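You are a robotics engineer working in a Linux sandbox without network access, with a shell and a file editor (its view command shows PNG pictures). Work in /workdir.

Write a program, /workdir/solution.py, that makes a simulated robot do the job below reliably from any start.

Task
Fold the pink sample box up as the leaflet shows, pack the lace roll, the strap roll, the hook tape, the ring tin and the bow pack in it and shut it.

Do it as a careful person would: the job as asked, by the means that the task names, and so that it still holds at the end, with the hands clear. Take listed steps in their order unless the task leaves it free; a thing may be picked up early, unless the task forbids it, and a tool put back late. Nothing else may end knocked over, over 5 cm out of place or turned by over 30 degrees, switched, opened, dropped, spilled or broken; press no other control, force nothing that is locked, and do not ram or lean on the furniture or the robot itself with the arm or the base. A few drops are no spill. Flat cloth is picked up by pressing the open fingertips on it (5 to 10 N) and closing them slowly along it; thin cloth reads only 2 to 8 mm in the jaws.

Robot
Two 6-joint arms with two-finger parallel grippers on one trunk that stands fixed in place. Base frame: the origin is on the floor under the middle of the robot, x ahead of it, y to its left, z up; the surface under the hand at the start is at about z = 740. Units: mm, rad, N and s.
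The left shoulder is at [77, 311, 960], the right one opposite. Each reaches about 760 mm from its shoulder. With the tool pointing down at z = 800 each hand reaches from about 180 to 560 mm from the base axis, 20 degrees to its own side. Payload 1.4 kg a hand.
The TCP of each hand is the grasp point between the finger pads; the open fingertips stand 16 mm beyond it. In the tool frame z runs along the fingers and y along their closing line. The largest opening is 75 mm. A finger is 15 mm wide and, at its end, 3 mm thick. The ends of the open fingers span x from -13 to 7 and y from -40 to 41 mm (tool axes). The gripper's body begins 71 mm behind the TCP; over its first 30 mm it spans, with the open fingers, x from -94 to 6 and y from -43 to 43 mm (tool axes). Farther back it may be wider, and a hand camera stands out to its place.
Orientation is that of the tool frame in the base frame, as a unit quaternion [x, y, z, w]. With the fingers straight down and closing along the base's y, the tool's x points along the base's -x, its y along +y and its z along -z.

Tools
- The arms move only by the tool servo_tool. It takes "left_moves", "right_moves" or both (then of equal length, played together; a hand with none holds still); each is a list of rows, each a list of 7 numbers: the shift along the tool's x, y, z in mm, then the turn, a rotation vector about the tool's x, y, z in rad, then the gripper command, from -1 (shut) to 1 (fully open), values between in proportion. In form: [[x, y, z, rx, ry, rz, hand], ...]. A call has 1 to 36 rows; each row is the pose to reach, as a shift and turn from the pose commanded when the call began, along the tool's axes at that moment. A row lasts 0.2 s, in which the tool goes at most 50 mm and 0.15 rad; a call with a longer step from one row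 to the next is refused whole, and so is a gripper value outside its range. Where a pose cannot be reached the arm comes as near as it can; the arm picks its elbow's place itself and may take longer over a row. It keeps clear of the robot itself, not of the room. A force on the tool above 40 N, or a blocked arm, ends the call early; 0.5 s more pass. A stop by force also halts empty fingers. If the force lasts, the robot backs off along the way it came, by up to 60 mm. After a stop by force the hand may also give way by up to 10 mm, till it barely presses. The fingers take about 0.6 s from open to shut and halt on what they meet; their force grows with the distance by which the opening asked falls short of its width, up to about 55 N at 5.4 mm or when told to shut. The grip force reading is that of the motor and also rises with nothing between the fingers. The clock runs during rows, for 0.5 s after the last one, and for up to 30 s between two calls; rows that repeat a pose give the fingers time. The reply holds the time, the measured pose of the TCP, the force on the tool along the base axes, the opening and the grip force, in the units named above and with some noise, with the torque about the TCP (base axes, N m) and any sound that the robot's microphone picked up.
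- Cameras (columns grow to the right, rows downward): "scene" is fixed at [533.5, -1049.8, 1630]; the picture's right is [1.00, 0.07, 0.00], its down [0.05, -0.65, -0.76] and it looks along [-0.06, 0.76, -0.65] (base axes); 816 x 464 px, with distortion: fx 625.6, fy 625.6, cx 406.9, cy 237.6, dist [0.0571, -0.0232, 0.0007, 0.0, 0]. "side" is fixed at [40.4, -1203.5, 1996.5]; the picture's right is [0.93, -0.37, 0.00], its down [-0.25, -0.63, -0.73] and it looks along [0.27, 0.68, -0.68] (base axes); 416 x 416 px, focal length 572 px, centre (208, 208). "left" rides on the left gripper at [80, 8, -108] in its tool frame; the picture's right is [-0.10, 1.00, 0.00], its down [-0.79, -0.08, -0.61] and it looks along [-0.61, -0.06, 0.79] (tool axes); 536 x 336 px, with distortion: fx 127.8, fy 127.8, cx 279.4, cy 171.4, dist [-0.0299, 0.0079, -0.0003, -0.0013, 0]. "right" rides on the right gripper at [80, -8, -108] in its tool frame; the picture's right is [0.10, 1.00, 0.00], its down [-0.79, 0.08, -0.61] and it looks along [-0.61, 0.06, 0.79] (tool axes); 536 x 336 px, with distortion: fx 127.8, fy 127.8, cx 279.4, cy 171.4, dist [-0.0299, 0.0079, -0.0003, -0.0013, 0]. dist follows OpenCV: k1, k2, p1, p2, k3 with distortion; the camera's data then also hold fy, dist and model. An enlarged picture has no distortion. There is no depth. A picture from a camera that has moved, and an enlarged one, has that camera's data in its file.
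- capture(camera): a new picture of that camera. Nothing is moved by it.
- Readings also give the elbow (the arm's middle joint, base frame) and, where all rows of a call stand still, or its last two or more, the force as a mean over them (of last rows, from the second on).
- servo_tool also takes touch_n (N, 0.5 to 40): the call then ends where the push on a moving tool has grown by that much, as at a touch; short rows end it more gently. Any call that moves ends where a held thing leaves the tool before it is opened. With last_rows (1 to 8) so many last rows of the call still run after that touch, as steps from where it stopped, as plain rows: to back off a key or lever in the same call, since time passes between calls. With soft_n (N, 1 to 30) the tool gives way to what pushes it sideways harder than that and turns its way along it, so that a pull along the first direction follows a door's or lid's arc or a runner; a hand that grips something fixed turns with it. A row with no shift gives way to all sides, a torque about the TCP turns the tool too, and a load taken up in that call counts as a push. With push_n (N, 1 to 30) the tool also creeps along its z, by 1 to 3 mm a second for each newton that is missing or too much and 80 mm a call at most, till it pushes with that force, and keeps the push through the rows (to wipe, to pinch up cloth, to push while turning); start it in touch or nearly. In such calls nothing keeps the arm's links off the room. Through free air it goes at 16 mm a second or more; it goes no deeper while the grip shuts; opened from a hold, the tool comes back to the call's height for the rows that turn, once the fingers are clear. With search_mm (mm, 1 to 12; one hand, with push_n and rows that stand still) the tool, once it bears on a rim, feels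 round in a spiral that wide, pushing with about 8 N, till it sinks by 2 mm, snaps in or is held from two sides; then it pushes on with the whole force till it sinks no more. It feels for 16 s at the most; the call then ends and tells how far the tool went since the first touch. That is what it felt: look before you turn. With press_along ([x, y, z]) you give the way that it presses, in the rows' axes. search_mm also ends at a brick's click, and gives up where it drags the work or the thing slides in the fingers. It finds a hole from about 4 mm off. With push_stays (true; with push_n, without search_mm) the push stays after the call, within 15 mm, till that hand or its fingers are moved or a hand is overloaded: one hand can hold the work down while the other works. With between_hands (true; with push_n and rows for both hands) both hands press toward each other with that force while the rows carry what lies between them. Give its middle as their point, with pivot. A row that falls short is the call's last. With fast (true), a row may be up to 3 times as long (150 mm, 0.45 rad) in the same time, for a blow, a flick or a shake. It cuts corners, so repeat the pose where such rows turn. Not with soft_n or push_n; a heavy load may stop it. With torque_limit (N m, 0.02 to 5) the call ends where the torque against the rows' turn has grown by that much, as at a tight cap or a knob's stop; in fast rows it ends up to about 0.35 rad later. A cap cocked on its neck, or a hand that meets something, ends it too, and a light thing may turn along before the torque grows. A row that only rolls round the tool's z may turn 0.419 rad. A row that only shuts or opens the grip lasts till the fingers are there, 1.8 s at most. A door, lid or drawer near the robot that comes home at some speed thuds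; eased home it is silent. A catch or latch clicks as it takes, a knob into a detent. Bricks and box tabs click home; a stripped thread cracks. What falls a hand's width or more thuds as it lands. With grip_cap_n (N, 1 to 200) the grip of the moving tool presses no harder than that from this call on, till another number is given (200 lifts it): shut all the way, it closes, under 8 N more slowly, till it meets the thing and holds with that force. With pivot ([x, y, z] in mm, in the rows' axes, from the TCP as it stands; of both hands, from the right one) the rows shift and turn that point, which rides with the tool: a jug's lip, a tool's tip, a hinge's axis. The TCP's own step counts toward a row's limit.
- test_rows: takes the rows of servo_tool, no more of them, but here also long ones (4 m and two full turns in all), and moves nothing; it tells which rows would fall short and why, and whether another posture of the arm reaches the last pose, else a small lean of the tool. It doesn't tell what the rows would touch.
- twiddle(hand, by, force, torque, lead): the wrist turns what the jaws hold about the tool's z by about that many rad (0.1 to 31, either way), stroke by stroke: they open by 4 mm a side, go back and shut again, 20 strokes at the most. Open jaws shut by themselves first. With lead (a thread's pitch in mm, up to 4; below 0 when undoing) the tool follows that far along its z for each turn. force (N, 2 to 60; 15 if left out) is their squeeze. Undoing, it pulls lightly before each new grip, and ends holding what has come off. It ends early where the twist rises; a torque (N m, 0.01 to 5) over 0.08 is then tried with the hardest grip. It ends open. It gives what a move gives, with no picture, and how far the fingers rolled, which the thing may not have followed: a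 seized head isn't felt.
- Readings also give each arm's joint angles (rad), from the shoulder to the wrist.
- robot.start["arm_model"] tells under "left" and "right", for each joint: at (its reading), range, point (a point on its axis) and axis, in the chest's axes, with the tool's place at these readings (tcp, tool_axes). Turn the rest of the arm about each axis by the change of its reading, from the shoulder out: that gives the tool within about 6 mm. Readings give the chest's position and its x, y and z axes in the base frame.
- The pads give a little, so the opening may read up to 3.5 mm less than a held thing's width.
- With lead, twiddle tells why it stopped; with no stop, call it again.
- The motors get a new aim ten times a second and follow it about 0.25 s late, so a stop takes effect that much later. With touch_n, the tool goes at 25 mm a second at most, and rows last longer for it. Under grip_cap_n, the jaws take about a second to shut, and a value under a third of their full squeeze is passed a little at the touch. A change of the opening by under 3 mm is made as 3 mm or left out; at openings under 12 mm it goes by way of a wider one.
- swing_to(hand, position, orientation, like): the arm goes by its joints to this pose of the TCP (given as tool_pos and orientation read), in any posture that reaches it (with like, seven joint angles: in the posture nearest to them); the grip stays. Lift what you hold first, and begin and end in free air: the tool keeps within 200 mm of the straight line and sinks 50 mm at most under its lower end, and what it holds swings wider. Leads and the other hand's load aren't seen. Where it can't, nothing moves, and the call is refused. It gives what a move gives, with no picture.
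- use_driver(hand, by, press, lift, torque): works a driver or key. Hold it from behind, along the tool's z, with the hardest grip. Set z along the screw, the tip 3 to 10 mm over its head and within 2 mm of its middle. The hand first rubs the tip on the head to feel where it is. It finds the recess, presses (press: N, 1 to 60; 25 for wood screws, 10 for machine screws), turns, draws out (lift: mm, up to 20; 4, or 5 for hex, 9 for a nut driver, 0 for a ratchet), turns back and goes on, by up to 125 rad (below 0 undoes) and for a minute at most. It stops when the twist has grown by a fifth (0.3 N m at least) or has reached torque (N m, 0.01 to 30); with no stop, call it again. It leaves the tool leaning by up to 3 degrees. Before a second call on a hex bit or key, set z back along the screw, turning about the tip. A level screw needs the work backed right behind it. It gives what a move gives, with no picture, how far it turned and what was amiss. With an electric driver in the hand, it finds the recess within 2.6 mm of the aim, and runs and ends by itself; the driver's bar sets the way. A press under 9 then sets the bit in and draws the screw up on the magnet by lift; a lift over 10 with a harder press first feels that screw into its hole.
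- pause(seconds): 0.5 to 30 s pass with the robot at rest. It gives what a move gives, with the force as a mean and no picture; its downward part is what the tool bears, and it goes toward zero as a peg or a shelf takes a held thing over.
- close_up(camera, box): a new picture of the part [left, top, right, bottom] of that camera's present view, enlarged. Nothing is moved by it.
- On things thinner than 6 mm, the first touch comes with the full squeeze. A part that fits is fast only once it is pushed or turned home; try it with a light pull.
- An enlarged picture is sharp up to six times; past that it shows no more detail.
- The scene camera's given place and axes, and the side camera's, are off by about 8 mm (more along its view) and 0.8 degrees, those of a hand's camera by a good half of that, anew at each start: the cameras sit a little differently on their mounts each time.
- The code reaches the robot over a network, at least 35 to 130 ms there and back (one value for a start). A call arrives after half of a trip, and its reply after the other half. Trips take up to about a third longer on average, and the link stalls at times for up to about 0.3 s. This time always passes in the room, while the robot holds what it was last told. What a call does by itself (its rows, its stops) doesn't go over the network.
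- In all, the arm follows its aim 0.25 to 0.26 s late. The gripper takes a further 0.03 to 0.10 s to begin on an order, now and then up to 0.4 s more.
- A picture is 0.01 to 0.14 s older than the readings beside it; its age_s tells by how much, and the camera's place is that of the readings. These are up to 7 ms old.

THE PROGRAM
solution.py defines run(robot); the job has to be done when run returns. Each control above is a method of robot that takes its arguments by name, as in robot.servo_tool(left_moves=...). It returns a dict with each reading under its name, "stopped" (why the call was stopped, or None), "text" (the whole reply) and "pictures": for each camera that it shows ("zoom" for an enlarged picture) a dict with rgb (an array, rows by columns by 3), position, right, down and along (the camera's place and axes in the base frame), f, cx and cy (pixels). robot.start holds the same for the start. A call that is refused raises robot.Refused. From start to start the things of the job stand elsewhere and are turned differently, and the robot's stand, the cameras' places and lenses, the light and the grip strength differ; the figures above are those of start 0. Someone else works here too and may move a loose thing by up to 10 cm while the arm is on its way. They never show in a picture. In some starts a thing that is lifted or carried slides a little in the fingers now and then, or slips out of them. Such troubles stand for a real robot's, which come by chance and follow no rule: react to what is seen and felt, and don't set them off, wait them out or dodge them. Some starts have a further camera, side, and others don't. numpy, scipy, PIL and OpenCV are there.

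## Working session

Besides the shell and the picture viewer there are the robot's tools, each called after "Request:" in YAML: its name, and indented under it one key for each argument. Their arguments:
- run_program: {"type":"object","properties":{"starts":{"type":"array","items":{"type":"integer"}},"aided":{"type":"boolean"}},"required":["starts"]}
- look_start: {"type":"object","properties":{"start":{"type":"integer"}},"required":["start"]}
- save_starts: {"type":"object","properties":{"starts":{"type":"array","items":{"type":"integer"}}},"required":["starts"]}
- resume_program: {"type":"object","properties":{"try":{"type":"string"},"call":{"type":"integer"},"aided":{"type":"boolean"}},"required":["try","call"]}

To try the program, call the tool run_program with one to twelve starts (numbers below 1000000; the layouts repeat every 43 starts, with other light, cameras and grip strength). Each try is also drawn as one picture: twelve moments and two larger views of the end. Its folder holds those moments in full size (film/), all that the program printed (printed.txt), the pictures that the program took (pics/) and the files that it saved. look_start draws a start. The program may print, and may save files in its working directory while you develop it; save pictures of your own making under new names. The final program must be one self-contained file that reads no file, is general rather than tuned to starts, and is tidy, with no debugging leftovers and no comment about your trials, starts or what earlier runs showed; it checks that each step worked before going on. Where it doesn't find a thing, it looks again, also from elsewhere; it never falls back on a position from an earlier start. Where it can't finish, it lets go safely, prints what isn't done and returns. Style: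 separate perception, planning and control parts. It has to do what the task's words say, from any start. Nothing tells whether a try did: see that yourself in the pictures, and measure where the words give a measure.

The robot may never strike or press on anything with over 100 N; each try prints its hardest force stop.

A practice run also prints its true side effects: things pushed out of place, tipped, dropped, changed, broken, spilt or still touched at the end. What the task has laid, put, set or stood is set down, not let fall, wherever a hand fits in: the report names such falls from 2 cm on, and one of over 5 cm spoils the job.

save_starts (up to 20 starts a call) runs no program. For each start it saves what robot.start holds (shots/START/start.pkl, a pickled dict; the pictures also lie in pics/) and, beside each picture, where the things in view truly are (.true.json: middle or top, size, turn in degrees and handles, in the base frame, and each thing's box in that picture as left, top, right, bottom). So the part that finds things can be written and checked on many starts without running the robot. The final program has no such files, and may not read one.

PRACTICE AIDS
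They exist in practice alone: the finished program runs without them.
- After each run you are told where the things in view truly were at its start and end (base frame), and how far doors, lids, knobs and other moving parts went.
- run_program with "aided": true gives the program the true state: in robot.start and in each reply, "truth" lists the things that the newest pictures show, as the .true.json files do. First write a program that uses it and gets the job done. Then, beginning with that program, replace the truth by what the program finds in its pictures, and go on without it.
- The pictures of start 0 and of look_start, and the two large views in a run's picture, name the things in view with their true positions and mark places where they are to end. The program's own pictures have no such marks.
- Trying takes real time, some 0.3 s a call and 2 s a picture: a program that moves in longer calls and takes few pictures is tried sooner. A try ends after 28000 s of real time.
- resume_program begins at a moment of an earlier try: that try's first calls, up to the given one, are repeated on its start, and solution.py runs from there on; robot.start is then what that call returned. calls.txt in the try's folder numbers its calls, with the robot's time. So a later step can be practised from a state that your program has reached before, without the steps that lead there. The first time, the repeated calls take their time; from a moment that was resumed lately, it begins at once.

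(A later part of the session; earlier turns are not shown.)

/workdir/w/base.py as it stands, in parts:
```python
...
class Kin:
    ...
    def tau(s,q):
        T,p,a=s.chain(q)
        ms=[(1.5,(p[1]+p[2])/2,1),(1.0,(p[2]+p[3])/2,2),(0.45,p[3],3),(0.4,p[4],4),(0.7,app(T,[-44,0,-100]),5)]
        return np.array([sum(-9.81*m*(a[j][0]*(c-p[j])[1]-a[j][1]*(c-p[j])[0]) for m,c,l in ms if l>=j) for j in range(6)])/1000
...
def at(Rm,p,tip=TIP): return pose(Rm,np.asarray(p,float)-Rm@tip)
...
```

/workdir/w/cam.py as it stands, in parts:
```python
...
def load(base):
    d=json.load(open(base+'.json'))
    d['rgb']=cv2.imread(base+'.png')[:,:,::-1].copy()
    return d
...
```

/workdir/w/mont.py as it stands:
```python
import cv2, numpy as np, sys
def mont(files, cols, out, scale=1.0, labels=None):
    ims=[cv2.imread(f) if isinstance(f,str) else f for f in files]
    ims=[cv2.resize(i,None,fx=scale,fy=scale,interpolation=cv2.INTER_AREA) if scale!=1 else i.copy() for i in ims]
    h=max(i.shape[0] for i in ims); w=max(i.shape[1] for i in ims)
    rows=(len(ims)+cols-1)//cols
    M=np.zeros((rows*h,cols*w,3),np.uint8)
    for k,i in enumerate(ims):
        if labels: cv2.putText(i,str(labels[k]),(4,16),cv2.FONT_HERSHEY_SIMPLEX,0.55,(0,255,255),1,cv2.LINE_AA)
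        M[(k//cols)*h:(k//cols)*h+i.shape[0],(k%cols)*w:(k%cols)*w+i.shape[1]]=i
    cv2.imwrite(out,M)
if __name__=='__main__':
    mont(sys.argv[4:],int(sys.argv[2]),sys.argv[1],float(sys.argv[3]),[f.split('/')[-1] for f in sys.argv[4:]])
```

Request:
run_program:
  starts: [0]
  aided: true

```text
start 0: the program ran to its end; ended at 41 s after 16 calls; force stops 1, the hardest at 40 N; side effects: none; picture: runs/024_start0/film.png
truly, at the start (base frame, mm): pink sample box middle [466.0, 69.0, 741.0], turned -167.0 degrees; lace roll middle [466.0, 343.0, 752.0], turned 137.0 degrees; pink sample box inside top [467.0, 67.0, 743.0], turned -167.0 degrees; strap roll middle [613.0, 293.0, 749.0], turned 169.0 degrees; hook tape middle [696.0, -281.0, 754.0], turned 41.0 degrees; ring tin middle [546.0, -323.0, 750.0], turned -33.0 degrees; bow pack middle [530.0, -407.0, 751.0], turned -65.0 degrees; pink sample box right lid wing middle [400.0, -158.0, 741.0], turned to 0.0 degrees (shut 90.0, open 0.0); pink sample box right back ear middle [368.0, -60.0, 741.0], turned to 0.0 degrees (shut 90.0, open 0.0); pink sample box lid middle [511.0, -130.0, 741.0], turned to 0.0 degrees (shut 90.0, open 0.0); pink sample box lid flap middle [532.0, -222.0, 741.0], turned to 0.0 degrees (shut 90.0, open 0.0); pink sample box back wall middle [489.0, -33.0, 741.0], turned to -0.0 degrees (shut 90.0, open 0.0); pink sample box right side middle [345.0, 41.0, 741.0], turned to 0.0 degrees (shut 90.0, open 0.0); pink sample box inner wall middle [432.0, 220.0, 741.0], turned to 0.0 degrees (shut 90.0, open 0.0); pink sample box left lid wing middle [623.0, -107.0, 741.0], turned to 0.0 degrees (shut 90.0, open 0.0); pink sample box wall top middle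 [438.0, 196.0, 741.0], turned to -0.0 degrees (shut 90.0, open 0.0)
truly, at the end (base frame, mm): pink sample box middle [472.0, 67.0, 742.0], turned -167.0 degrees; lace roll middle [466.0, 343.0, 752.0], turned 137.0 degrees; pink sample box inside top [473.0, 65.0, 743.0], turned -167.0 degrees; strap roll middle [613.0, 293.0, 749.0], turned 169.0 degrees; hook tape middle [696.0, -281.0, 754.0], turned 41.0 degrees; ring tin middle [546.0, -323.0, 750.0], turned -33.0 degrees; bow pack middle [530.0, -407.0, 751.0], turned -65.0 degrees; pink sample box left side middle [593.0, 95.0, 742.0], turned to 0.0 degrees (shut 90.0, open 0.0); pink sample box left front ear middle [570.0, 199.0, 742.0], turned to 0.0 degrees (shut 90.0, open 0.0); pink sample box front wall middle [449.0, 169.0, 742.0], turned to 0.0 degrees (shut 90.0, open 0.0); pink sample box wall top middle [443.0, 194.0, 742.0], turned to -0.0 degrees (shut 90.0, open 0.0); pink sample box inner wall middle [438.0, 219.0, 742.0], turned to -0.0 degrees (shut 90.0, open 0.0); pink sample box left back ear middle [616.0, -7.0, 742.0], turned to 0.0 degrees (shut 90.0, open 0.0); pink sample box back wall middle [495.0, -35.0, 742.0], turned to 0.0 degrees (shut 90.0, open 0.0); pink sample box right side middle [351.0, 40.0, 742.0], turned to 0.0 degrees (shut 90.0, open 0.0); pink sample box right front ear middle [328.0, 144.0, 742.0], turned to 0.0 degrees (shut 90.0, open 0.0)
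truly, parts that move: pink sample box right lid wing turns from 90 (shut) to 0 (open) degrees: 0 at the start, 0 to 0 on the way, 0 at the end; pink sample box right back ear turns from 90 (shut) to 0 (open) degrees: 0 at the start, 0 to 0 on the way, 0 at the end; pink sample box lid turns from 90 (shut) to 0 (open) degrees: 0 at the start, 0 to 0 on the way, 0 at the end; pink sample box lid flap turns from 90 (shut) to 0 (open) degrees: 0 at the start, 0 to 0 on the way, 0 at the end; pink sample box back wall turns from 90 (shut) to 0 (open) degrees: -0 at the start, -0 to 0.1 on the way, 0 at the end; pink sample box right side turns from 90 (shut) to 0 (open) degrees: 0 at the start, 0 to 0 on the way, 0 at the end; pink sample box inner wall turns from 90 (shut) to 0 (open) degrees: 0 at the start, 0 to 0 on the way, -0 at the end; pink sample box left lid wing turns from 90 (shut) to 0 (open) degrees: 0 at the start, 0 to 0 on the way, 0 at the end
x inside', 'top': [473.0, 65.0, 743.0], 'size': [176.0, 126.0], 'yaw': -167.0}, {'name': 'strap roll', 'centre': [613.0, 293.0, 749.0], 'size': [52.0, 52.0, 18.0], 'yaw': 169.0, 'tilt': 0, 'foot_top_z': [740.0, 758.0]}, {'name': 'hook tape', 'centre': [696.0, -281.0, 754.0], 'size': [48.0, 48.0, 28.0], 'yaw': 41.0, 'tilt': 0, 'foot_top_z': [740.0, 768.0]}, {'name': 'ring tin', 'centre': [546.0, -323.0, 750.0], 'size': [47.0, 47.0, 20.0], 'yaw': -33.0, 'tilt': 0, 'foot_top_z': [740.0, 760.0]}, {'name': 'bow pack', 'centre': [530.0, -407.0, 751.0], 'size': [60.0, 40.0, 22.0], 'yaw': -65.0, 'tilt': 0, 'foot_top_z': [740.0, 762.0]}, {'name': 'pink sample box left side', 'centre': [593.0, 95.0, 742.0], 'moves': 'turns', 'axis': [0.22, -0.98, 0.0], 'pivot': [571.0, 90.0, 742.0], 'now': 0.0, 'shut_open': [90.0, 0.0]}, {'name':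 'pink sample box left front ear', 'centre': [570.0, 199.0, 742.0], 'handles': [[556.0, 218.0, 742.0]], 'moves': 'turns', 'axis': [0.98, 0.22, 0.0], 'pivot': [577.0, 171.0, 742.0], 'now': 0.0, 'shut_open': [90.0, 0.0]}, {'name': 'pink sample box front wall', 'centre': [449.0, 169.0, 742.0], 'moves': 'turns', 'axis': [0.98, 0.22, 0.0], 'pivot': [454.0, 147.0, 741.0], 'now': 0.0, 'shut_open': [90.0, 0.0]}, {'name': 'pink sample box wall top', 'centre': [443.0, 194.0, 742.0], 'moves': 'turns', 'axis': [0.98, 0.22, 0.0], 'pivot': [444.0, 191.0, 742.0], 'now': -0.0, 'shut_open': [90.0, 0.0]}, {'name': 'pink sample box inner wall', 'centre': [438.0, 219.0, 742.0], 'handles': [[435.0, 233.0, 742.0]], 'moves': 'turns', 'axis': [0.98, 0.22, 0.0], 'pivot': [443.0, 197.0, 742.0], 'now': -0.0, 'shut_open': [90.0, 0.0]}, {'name': 'pink sample box left back ear', 'centre': [616.0, -7.0, 742.0], 'handles': [[611.0, -27.0, 742.0]], 'moves': 'turns', 'axis': [-0.98, -0.22, 0.0], 'pivot': [611.0, 18.0, 742.0], 'now': 0.0, 'shut_open': [90.0, 0.0]}, {'name': 'pink sample box back wall', 'centre': [495.0, -35.0, 742.0], 'moves': 'turns', 'axis': [-0.98, -0.22, 0.0], 'pivot': [490.0, -12.0, 742.0], 'now': 0.0, 'shut_open': [90.0, 0.0]}, {'name': 'pink sample box right side', 'centre': [351.0, 40.0, 742.0], 'moves': 'turns', 'axis': [-0.22, 0.98, 0.0], 'pivot': [373.0, 45.0, 742.0], 'now': 0.0, 'shut_open': [90.0, 0.0]}, {'name': 'pink sample box right front ear', 'centre': [328.0, 144.0, 742.0], 'handles': [[327.0, 167.0, 742.0]], 'moves': 'turns', 'axis': [0.98, 0.22, 0.0], 'pivot': [333.0, 116.0, 742.0], 'now': 0.0, 'shut_open': [90.0, 0.0]}], 'pictures': {}}
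```

```bash
cd /workdir; cut -c1-600 runs/024_start0/printed.txt
```

```text
28 12 lead [-46.  15. -53.] 72.0 [ 0.34 -0.12 13.64] [-3.1  5.2 28.8]
28 15 lead [-58.  19. -64.] 89.0 [ 0.2   0.08 16.04] [-3.3  5.4 29. ]
28 18 lead [-71.  23. -75.] 106.0 [ 0.45  0.01 18.73] [-4.   5.9 29.2]
28 21 lead [-83.  25. -84.] 121.0 [ 2.17 -1.52 21.48] [-4.1  5.  29.3]
28 24 lead [-96.  30. -93.] 137.0 [ 1.38 -0.42 24.03] [-4.5  5.4 29.4]
NOTE 8 ['stopped in row 14 (left hand): the arm was blocked (hand on something outside); the commanded pose is now the measured one']
28 27 lead [-120.   34. -113.] 168.0 [ 1.97 -0.69 26.06] [-15.1  16.4  32.5]
0 12 lead [  4.   1. -45.] 45.0 [-7.41  2.   17.62] [17.   5.2 -2.3]
0 15 lead [ -3.   3. -55.] 56.0 [-3.44 -0.25 19.91] [14.3  4.6 -1.5]
NOTE 13 ['stopped in row 3 (left hand): the force on the tool passed its limit at 40 N (the readings are from after the stop); the commanded pose is now the measured one']
0 18 lead [ -6.   3. -71.] 71.0 [-20.18   6.19  27.19] [14.4  9.2 -0.6]
{'stopped': None, 'text': 'left hand would fall short: row 1 (row 1: joint 4 at its end (1 is at the shoulder); short by 31.0 mm and 0.0 rad; no clear posture reaches the last pose from here; it does with the tool turned by [0.227, -0.14, 0.017] rad about the base axes)', 'left hand would fall short': 'row 1 (row 1: joint 4 at its end (1 is at the shoulder); short by 31.0 mm and 0.0 rad; no clear posture reaches the last pose from here; it does with the tool turned by [0.227, -0.14, 0.017] rad about the base axes)', 'truth': [{'name': 'pink sample box', 'centre': [472.0, 67.0, 742.0], 'size': 
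{'stopped': None, 'text': 'right hand would fall short: row 5, 6 (row 5: the arm would meet the other arm; short by 52.0 mm and 0.017 rad; no clear posture reaches the last pose from here)', 'right hand would fall short': 'row 5, 6 (row 5: the arm would meet the other arm; short by 52.0 mm and 0.017 rad; no clear posture reaches the last pose from here)', 'truth': [{'name': 'pink sample box', 'centre': [472.0, 67.0, 742.0], 'size': [203.0, 163.0, 3.0], 'yaw': -167.0, 'tilt': 0, 'foot_top_z': [740.0, 743.0]}, {'name': 'lace roll', 'centre': [466.0, 343.0, 752.0], 'size': [54.0, 54.0, 24.0], 'ya
```

```bash
mkdir -p /workdir/src; cd /workdir/src; cat > a_geom.py <<'E'
import itertools

import cv2
import numpy as np
from scipy.optimize import least_squares
from scipy.spatial.transform import Rotation

# ---------------------------------------------------------------------------
# Geometry (mm, rad unless a name says degrees; poses are 4 x 4 matrices)
# ---------------------------------------------------------------------------

DEG = np.pi / 180
X, Y, Z = np.eye(3)


def unit(v):
    v = np.asarray(v, float)
    return v / np.linalg.norm(v)


def cross(a, b):
    return np.array([a[1] * b[2] - a[2] * b[1], a[2] * b[0] - a[0] * b[2], a[0] * b[1] - a[1] * b[0]])


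def rot(vector):
    return cv2.Rodrigues(np.asarray(vector, float))[0]


def rotvec(matrix):
    return Rotation.from_matrix(matrix).as_rotvec()


def pose(rotation, position):
    T = np.eye(4)
    T[:3, :3], T[:3, 3] = rotation, position
    return T


def twist(x):
    """The pose for a rotation vector followed by a shift."""
    return pose(rot(x[:3]), x[3:6])


def inverse(T):
    return pose(T[:3, :3].T, -T[:3, :3].T @ T[:3, 3])


def apply(T, points):
    return np.asarray(points, float) @ T[:3, :3].T + T[:3, 3]


def about(axis, point, angle):
    R = rot(np.asarray(axis, float) * angle)
    return pose(R, point - R @ point)


def shifted(T, shift):
    return pose(T[:3, :3], T[:3, 3] + shift)


def between(A, B, t):
    R = A[:3, :3] @ rot(t * rotvec(A[:3, :3].T @ B[:3, :3]))
    return pose(R, A[:3, 3] + t * (B[:3, 3] - A[:3, 3]))


def frame(z, x=None, y=None):
    """Axes with this z, and x or y as near as can be to the one given."""
    z = unit(z)
    if x is None:
        x = cross(y, z)
    x = unit(np.asarray(x, float) - z * np.dot(x, z))
    return np.stack([x, cross(z, x), z], 1)


def heading(angle):
    return np.array([np.cos(angle), np.sin(angle), 0.0])


def yaw_of(T):
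    return np.arctan2(T[1, 0], T[0, 0])


def wrapped(angle):
    return (angle + np.pi) % (2 * np.pi) - np.pi


def sind(degrees):
    return np.sin(degrees * DEG)


def cosd(degrees):
    return np.cos(degrees * DEG)


class Trouble(Exception):
    """A step did not come out as it should."""

E
cat > b_model.py <<'E'

# ---------------------------------------------------------------------------
# Models: arm, hand and carton
# ---------------------------------------------------------------------------

JOINTS = [0, 1, 3, 4, 5, 6]                                  # the six that move, of the seven read
STIFFNESS = np.array([80, 80, 80, 10, 10, 10.0])             # N m per rad
BACKLASH = np.array([2, 5.5, 3, 3, 3.5, 2]) * 1e-3
LINK_FLEX = np.radians([0, 0.05, 0.15, 0.7, 1.1, 0])         # rad per N m that the readings miss
TIP = np.array([0, 0, 16.0])


class Kinematics:
    def __init__(self, start, side):
        model, chest = start["arm_model"][side], np.array(start["chest position"])
        self.at = np.array(model["at"])[JOINTS]
        self.range = np.array(model["range"])[JOINTS]
        self.points = np.array(model["point"])[JOINTS] + chest
        self.axes = np.array([unit(model["axis"][j]) for j in JOINTS])
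        axes = Rotation.from_matrix(np.array(model["tool_axes"]).T).as_matrix()
        self.tool = pose(axes, np.array(model["tcp"]) + chest)
        T, p, a = self.chain([0, 0, 0, 0, np.pi / 2, 0])
        forearm = p[3] - p[2]
        self.origin, self.shoulder = p[0], p[1] - p[0]
        self.links = np.linalg.norm(p[2] - p[1]), np.hypot(forearm[0], forearm[2]), p[4][2] - p[3][2]
        self.crank = np.arctan2(forearm[0], forearm[2])
        self.wrist = apply(inverse(T), [p[3][0], p[3][1], p[4][2]])
        self.upright = T[:3, :3]
        self.signs = np.sign([a[0][2], a[4][0], a[5][2]])

    def chain(self, q):
        """The tool's pose, and a point on and the direction of each joint's axis."""
        T, points, axes = np.eye(4), [], []
        for j in range(6):
            points.append(T[:3, :3] @ self.points[j] + T[:3, 3])
            axes.append(T[:3, :3] @ self.axes[j])
            T = T @ about(self.axes[j], self.points[j], q[j] - self.at[j])
        return T @ self.tool, np.array(points), np.array(axes)

    def forward(self, q):
        return self.chain(q)[0]

    def solve(self, T):
        """Joint angles for a tool pose, and their margin to the ends of travel (below 0: no reach)."""
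        upper, fore, last = self.links
        w = apply(T, self.wrist) - self.origin
        yaw = np.arctan2(w[1], w[0])
        R = rot(-yaw * Z) @ T[:3, :3] @ self.upright.T
        pitch = np.arctan2(R[0, 2], R[2, 2]) % (2 * np.pi)
        out = np.hypot(w[0], w[1]) - self.shoulder[0] - last * np.sin(pitch)
        up = w[2] - self.shoulder[2] - last * np.cos(pitch)
        c = (out ** 2 + up ** 2 - upper ** 2 - fore ** 2) / (2 * upper * fore)
        bend = np.arccos(np.clip(c, -1, 1))
        lift = np.arctan2(out, up) - np.arctan2(fore * np.sin(bend), upper + fore * np.cos(bend))
        elbow = bend - self.crank
        q = np.array([yaw * self.signs[0], lift, elbow, pitch - lift - elbow,
                      np.pi / 2 + np.arcsin(np.clip(-R[1, 2], -1, 1)) * self.signs[1],
                      np.arctan2(R[1, 0], R[1, 1]) * self.signs[2]])
        return q, min(self.margin(q), 4 * (0.97 - c))

    def margin(self, q):
        return min(np.min(q - self.range[:, 0]), np.min(self.range[:, 1] - q))

    def gravity(self, q):
        """Joint torques from the arm's own weight."""
        T, p, a = self.chain(q)
        centres = np.array([(p[1] + p[2]) / 2, (p[2] + p[3]) / 2, p[3], p[4], apply(T, [-44, 0, -100])])
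        masses = np.triu(np.tile([1.5, 1.0, 0.45, 0.4, 0.7], (6, 1)), -1)
        levers = masses @ centres - masses.sum(1)[:, None] * p
        return -9.81e-3 * (a[:, 0] * levers[:, 1] - a[:, 1] * levers[:, 0])


def finger_balls(width):
    """The two finger plates as balls (x, y, z, radius) in the tool frame."""
    edges = [(4, z) for z in (14, 2, -12, -28, -46, -66)]
    edges += [(-5 - 0.74 * (14 - z), z) for z in (14, 2, -12, -28, -46, -66)] + [(-20, -46)]
    return np.array([(x, side * (width / 2 + 2), z, 2.0) for x, z in edges for side in (1, -1)])


HAND_BALLS = np.array(
    [(x, y, -93, 22) for x in (-72, -44, -16) for y in (-22, 22)]
    + [(x, y, -120, 22) for x in (-64, -24) for y in (-46, 46)]
    + [(-44, 0, -135, 40), (-44, 0, -172, 38), (82, 0, -112, 28), (48, 0, -132, 18), (15, 0, -138, 18)], float)


def arm_balls(kinematics, q, width):
    """Fingers, hand and links as balls in the base frame."""
    T, p, _ = kinematics.chain(q)
    hand = np.vstack([finger_balls(width), HAND_BALLS])
    hand[:, :3] = apply(T, hand[:, :3])
    wrist = apply(T, kinematics.wrist)
    links = [(*wrist, 42), (*(wrist + p[3]) / 2, 40)]
    links += [(*(p[3] + t * (p[2] - p[3])), 42) for t in (0, 0.2, 0.4, 0.6, 0.8, 1)]
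    links += [(*(p[2] + t * (p[1] - p[2])), 48) for t in (0.25, 0.5)]
    return np.vstack([hand, links])


CARD = 2.8


class Panel:
    """A piece of the blank, in the flat: its crease lies `at` from the base's middle, along `out`."""

    def __init__(self, parent, out, at, corners):
        self.parent, self.out = parent, np.array(out, float)
        self.crease = self.out * at + Z * CARD / 2
        self.axis = cross(self.out, Z)
        corners = np.array(corners, float)
        if cv2.contourArea(corners.astype(np.float32), True) < 0:
            corners = corners[::-1]
        self.corners = corners
        sides = np.roll(corners, -1, 0) - corners
        self.normals = np.c_[sides[:, 1], -sides[:, 0]] / np.linalg.norm(sides, axis=1)[:, None]
        self.offsets = np.sum(self.normals * corners, 1)
        self.depth = np.max(corners @ self.out[:2]) - at
        self.middle = np.r_[(corners.min(0) + corners.max(0)) / 2, CARD / 2]

    def outside(self, points):
        """How far points (..., 2) lie outside the outline."""
        return np.max(points @ self.normals.T - self.offsets, -1)


def make_panels():
    def band(half, near, far, far_half=None):
        far_half = far_half or half
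        return [(-half, near), (half, near), (far_half, far), (-far_half, far)]

    panels = {"base": Panel(None, Y, 0, band(101.5, -81.6, 81.6))}
    for name, s in (("right", 1), ("left", -1)):
        def mirrored(corners):
            return [(s * x, y) for x, y in corners]
        panels[name + " side"] = Panel("base", s * X, 101.5, mirrored(
            [(101.5, -78.5), (146.5, -78.5), (146.5, 78.5), (101.5, 78.5)]))
        panels[name + " front ear"] = Panel(name + " side", -Y, 78.3, mirrored(
            [(104.3, -78.5), (104.3, -137.1), (134.5, -137.1), (144.6, -116.9), (144.6, -78.5)]))
        panels[name + " back ear"] = Panel(name + " side", Y, 78.3, mirrored(
            [(104.3, 78.5), (144.6, 78.5), (144.6, 110.4), (134.6, 130.5), (104.3, 130.5)]))
    panels["front wall"] = Panel("base", -Y, 81.6, band(103.3, -81.6, -126.8))
    panels["wall top"] = Panel("front wall", -Y, 126.8, band(98.8, -126.8, -133.3))
    panels["inner wall"] = Panel("wall top", -Y, 133.3, band(98.8, -133.3, -176.5, 95.9))
    panels["back wall"] = Panel("base", Y, 81.6, band(102.5, 81.6, 126.7))
    panels["lid"] = Panel("back wall", Y, 126.7, band(98, 126.7, 279.6))
    panels["lid flap"] = Panel("lid", Y, 279.6, band(92.4, 279.6, 316.3, 80.6))
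    for name, s in (("right", 1), ("left", -1)):
        outline = [(98, 132), (111, 138.1), (119.9, 148), (127.2, 159.6), (134.1, 173.4), (134.2, 258.5), (98, 272.8)]
        panels[name + " lid wing"] = Panel("lid", s * X, 97, [(s * x, y) for x, y in outline])
    return panels


PANELS = make_panels()


class Carton:
    """Where the box lies and how far each crease is folded (degrees)."""

    def __init__(self, place, folds=None):
        self.place = place
        self.folds = {name: 0.0 for name in PANELS}
        self.folds.update(folds or {})

    def folded(self, folds):
        return Carton(self.place, {**self.folds, **folds})

    def frames(self):
        """For each panel, the pose that takes its flat coordinates to the base frame."""
        frames = {}
        for name, panel in PANELS.items():
            if panel.parent is None:
                frames[name] = self.place
            else:
                frames[name] = frames[panel.parent] @ about(panel.axis, panel.crease, self.folds[name] * DEG)
        return frames

    def gap(self, balls, ignore=()):
        """The least distance from the balls to the card."""
        least = np.inf
        for name, T in self.frames().items():
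            if name not in ignore:
                local = (balls[:, :3] - T[:3, 3]) @ T[:3, :3]
                beside = np.maximum(PANELS[name].outside(local[:, :2]), 0)
                least = min(least, np.min(np.hypot(beside, local[:, 2] - CARD / 2) - balls[:, 3]) - CARD / 2)
        return least

E
cat > d_control.py <<'E'

# ---------------------------------------------------------------------------
# Control: soft arms brought to true poses, with set forces
# ---------------------------------------------------------------------------

class Aim:
    """A true tool pose; the force that the point `tip` is to exert there; the opening to ask for."""

    def __init__(self, tool, width=None, force=None, tip=TIP):
        self.tool, self.width, self.force, self.tip = tool, width, force, np.asarray(tip, float)


def aim_tip(axes, point, width=None, force=None, tip=TIP):
    return Aim(pose(axes, point - axes @ tip), width, force, tip)


class Arm:
    def __init__(self, side, start):
        self.side, self.sign = side, 1 if side == "left" else -1
        self.kin = Kinematics(start, side)
        self.mount, self.offsets, self.flex = np.eye(4), np.zeros(6), LINK_FLEX.copy()
        self.bias = np.zeros(6)
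        self.read(start)
        self.resync()
        self.opening = min(75.0, self.width)

    def read(self, reply):
        key = self.side + "_"
        if key + "tool_pos" in reply:
            self.reading = pose(Rotation.from_quat(reply[key + "orientation"]).as_matrix(), reply[key + "tool_pos"])
            self.q = self.kin.solve(self.reading)[0]
            self.force = np.array(reply.get(key + "mean force", reply[key + "ft_force"]))
            self.width, self.squeeze = reply[key + "width"], reply[key + "finger_force"]

    def resync(self):
        """After a stop the robot's commanded pose is the measured one."""
        self.commanded, self.wanted, self.passed = self.reading.copy(), self.q.copy(), self.q.copy()
        self.load, self.play = np.zeros(6), np.zeros(6)
        self.aim = Aim(self.true())

    def true(self):
        """Where the tool truly is."""
        return self.mount @ self.kin.forward(self.q + self.offsets + self.flex * (self.kin.gravity(self.q) - self.load))

    def joints(self, tool):
        """The joint readings at which the tool truly has this pose, and their margin."""
        q, margin = self.kin.solve(inverse(self.mount) @ tool)
        q = q - self.offsets
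        q = q - self.flex * self.kin.gravity(q)
        return q, min(margin, self.kin.margin(q))

    def order(self, aim):
        """For an aim: the joints at rest there, the joints to command, and the torques of its force."""
        q = self.joints(aim.tool)[0]
        torques = np.zeros(6)
        if aim.force is not None:
            T, points, axes = self.kin.chain(q)
            torques = np.cross(axes, apply(T, aim.tip) - points) @ aim.force / 1000
        return q, q + torques * (1 / STIFFNESS + self.flex), torques

    def row(self, q, opening):
        """The row for these joints, led through the backlash, and the pose that it commands."""
        self.play = np.clip(self.play + 2 * (q - self.passed), -BACKLASH, BACKLASH)
        self.passed = q
        T = self.kin.forward(q + self.play)
        step = inverse(self.commanded) @ T
        return [*map(float, step[:3, 3]), *map(float, rotvec(step[:3, :3])), float(np.clip(opening / 37.5 - 1, -1, 1))], T


class Rig:
    """Both arms of the robot."""

    def __init__(self, robot):
        self.robot = robot
        self.arms = Arm("left", robot.start), Arm("right", robot.start)
        self.heard = ""

    def other(self, arm):
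        return self.arms[arm is self.arms[0]]

    def call(self, name, **arguments):
        reply = getattr(self.robot, name)(**arguments)
        for arm in self.arms:
            arm.read(reply)
        self.note(name, reply)
        return reply

    def note(self, name, reply):
        pass

    def move(self, paths, step=30, turn=0.12, hold=0, swing=False, **options):
        """Lead arms through aims, straight or (swing) by their joints. False if it ended early."""
        tracks = {arm: [(arm.wanted, arm.opening)] for arm in paths}
        for aims in zip(*paths.values()):
            legs = {}
            for arm, aim in zip(paths, aims):
                start, opening = tracks[arm][-1]
                end = start
                if aim.tool is not None:
                    arm.goal, end, arm.load = arm.order(aim)
                    end, arm.aim = end + arm.bias, aim
                legs[arm] = start, end, opening if aim.width is None else aim.width
            count = max(self.rows_needed(arm, *legs[arm][:2], step, turn, swing) for arm in paths)
            for arm, (start, end, opening) in legs.items():
                tracks[arm] += [(q, opening) for q in self.leg(arm, start, end, count, swing)]
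        tracks = {arm: track[1:] + track[-1:] * hold for arm, track in tracks.items()}
        for first in range(0, len(next(iter(tracks.values()))), 36):
            rows = {arm: [arm.row(*point) for point in track[first:first + 36]] for arm, track in tracks.items()}
            reply = self.call("servo_tool", **{arm.side + "_moves": [r[0] for r in rows[arm]] for arm in paths}, **options)
            for arm in paths:
                arm.commanded = rows[arm][-1][1]
                arm.wanted, arm.opening = tracks[arm][first + len(rows[arm]) - 1]
            if reply["stopped"] or "out of reach" in reply["text"]:
                for arm in paths:
                    arm.resync()
                return False
        return True

    @staticmethod
    def leg(arm, start, end, count, swing):
        shares = np.arange(1, count) / count
        if swing:
            return [start + t * (end - start) for t in shares] + [end]
        A, B = arm.kin.forward(start), arm.kin.forward(end)
        return [arm.kin.solve(between(A, B, t))[0] for t in shares] + [end]

    def rows_needed(self, arm, start, end, step, turn, swing):
        probes = 6 if swing else 1
        poses = [arm.kin.forward(q) for q in [start] + self.leg(arm, start, end, probes, swing)]
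        strides = [inverse(A) @ B for A, B in zip(poses, poses[1:])]
        need = max(max(np.linalg.norm(D[:3, 3]) / step, np.linalg.norm(rotvec(D[:3, :3])) / turn) for D in strides)
        return max(1, int(np.ceil(need * probes)))

    def settle(self, arm, tolerance=0.8):
        """In free air: trim the command until the tool rests on its aim."""
        for _ in range(3):
            miss = inverse(arm.aim.tool) @ arm.true()
            if np.linalg.norm(miss[:3, 3]) + 50 * np.linalg.norm(rotvec(miss[:3, :3])) < tolerance:
                return
            arm.bias = np.clip(arm.bias + 0.7 * (arm.goal - arm.q), -0.04, 0.04)
            self.move({arm: [Aim(arm.aim.tool, tip=arm.aim.tip)]}, hold=2)

    def grip(self, arm, width, hold=0, **options):
        return self.move({arm: [Aim(None, width)]}, hold=hold, **options)

    def wait(self, seconds):
        self.call("pause", seconds=seconds)

E
cd /workdir; python3 - <<'E'
import pickle,time
exec(open('src/a_geom.py').read()+open('src/b_model.py').read()+open('src/d_control.py').read())
st=pickle.load(open('shots/0/start.pkl','rb'))
ns={}; exec(open('w/base.py').read(),ns)
a=Arm('left',st); k=ns['Kin'](st,'left')
print(a.q, st['left_joint angles'], a.kin.gravity(a.q), k.tau(a.q))
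t=time.time()
for i in range(200): a.joints(a.reading)
print((time.time()-t)/200); t=time.time(); c=Carton(pose(np.eye(3),[400,0,740]))
for i in range(200): c.gap(arm_balls(a.kin,a.q,50))
print((time.time()-t)/200)
print(a.kin.chain(a.q)[1].round())
E
cat w/o6.py | head -30; python3 - <<'E'
import json,glob
for f in glob.glob('/workdir/shots/0/pics/*.true.json'):
    print(f,[t['name'] for t in json.load(open(f))['things'] if 'pink' not in t['name']])
E
```

```text
[-0.58  0.43  1.41  1.29  1.58 -0.58] [-0.585, 0.431, 0.0, 1.412, 1.288, 1.581, -0.585] [-0.    8.8   5.24  0.17 -0.01 -0.  ] [ 0.    8.8   5.24  0.17 -0.01 -0.  ]
0.00013457894325256348
0.0004160177707672119
[[  60.  300.  919.]
 [  77.  311.  960.]
 [ 169.  372. 1200.]
 [ 379.  511. 1192.]
 [ 413.  533. 1118.]
 [ 380.  512. 1083.]]
import sys; sys.path.insert(0,'w')
exec(open('w/base.py').read()); exec(open('w/fit0.py').read())
import json,glob
from mont import mont
ims=[]
for n in range(20):
    st=pickle.load(open('shots/%d/start.pkl'%n,'rb')); th={}
    for f in glob.glob('shots/%d/pics/*.true.json'%n):
        for t in json.load(open(f))['things']: th[t['name']]=t
    b=th.get('pink sample box')
    if b is None: print(n,'no box'); continue
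    X,Y=np.meshgrid(np.arange(900,100,-2.5),np.arange(700,-700,-2.5),indexing='ij')
    P=np.stack([X,Y,X*0+741],-1)
    c=st['pictures']['scene']; uv=proj(c,P).astype(np.float32)
    im=cv2.remap(c['rgb'],uv[...,0],uv[...,1],cv2.INTER_LINEAR)[...,::-1].copy(); im=np.clip(im*(110/np.median(im[im>0])),0,255).astype(np.uint8)
    px=lambda p:(int((700-p[1])/2.5),int((900-p[0])/2.5))
    B=pose(rotv([0,0,np.radians(b['yaw'])]),b['centre'])
    out=np.r_[HALF,HALF[::-1]*[-1,1]]; cv2.polylines(im,[np.array([px(p) for p in app(B,np.c_[out,out[:,0]*0])])],True,(0,255,255))
    for s in (1,-1): cv2.circle(im,px([60,300*s]),int(530/2.5),(255,200,0))
    for k in ('lace roll','strap roll','hook tape','ring tin','bow pack','box leaflet'):
        if k in th: cv2.circle(im,px(th[k]['centre']),10,(0,255,0))
    cv2.line(im,px([300,700]),px([300,-700]),(0,0,255))
    ims.append(im); l=th.get('box leaflet')
    print(n,b['centre'][:2],b['yaw'],l and (app(inv(B),l['centre']).round(),l['yaw'],l['size']))
mont(ims,4,'w/m.png',0.9,[str(i) for i in range(20)])
/workdir/shots/0/pics/000_side.true.json ['lace roll', 'strap roll', 'hook tape', 'ring tin', 'bow pack']
/workdir/shots/0/pics/000_scene.true.json ['lace roll', 'strap roll', 'hook tape', 'ring tin', 'bow pack']
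/workdir/shots/0/pics/000_right.true.json ['lace roll', 'strap roll', 'hook tape', 'ring tin', 'bow pack']
/workdir/shots/0/pics/000_left.true.json ['lace roll', 'strap roll', 'hook tape', 'ring tin', 'bow pack']
```

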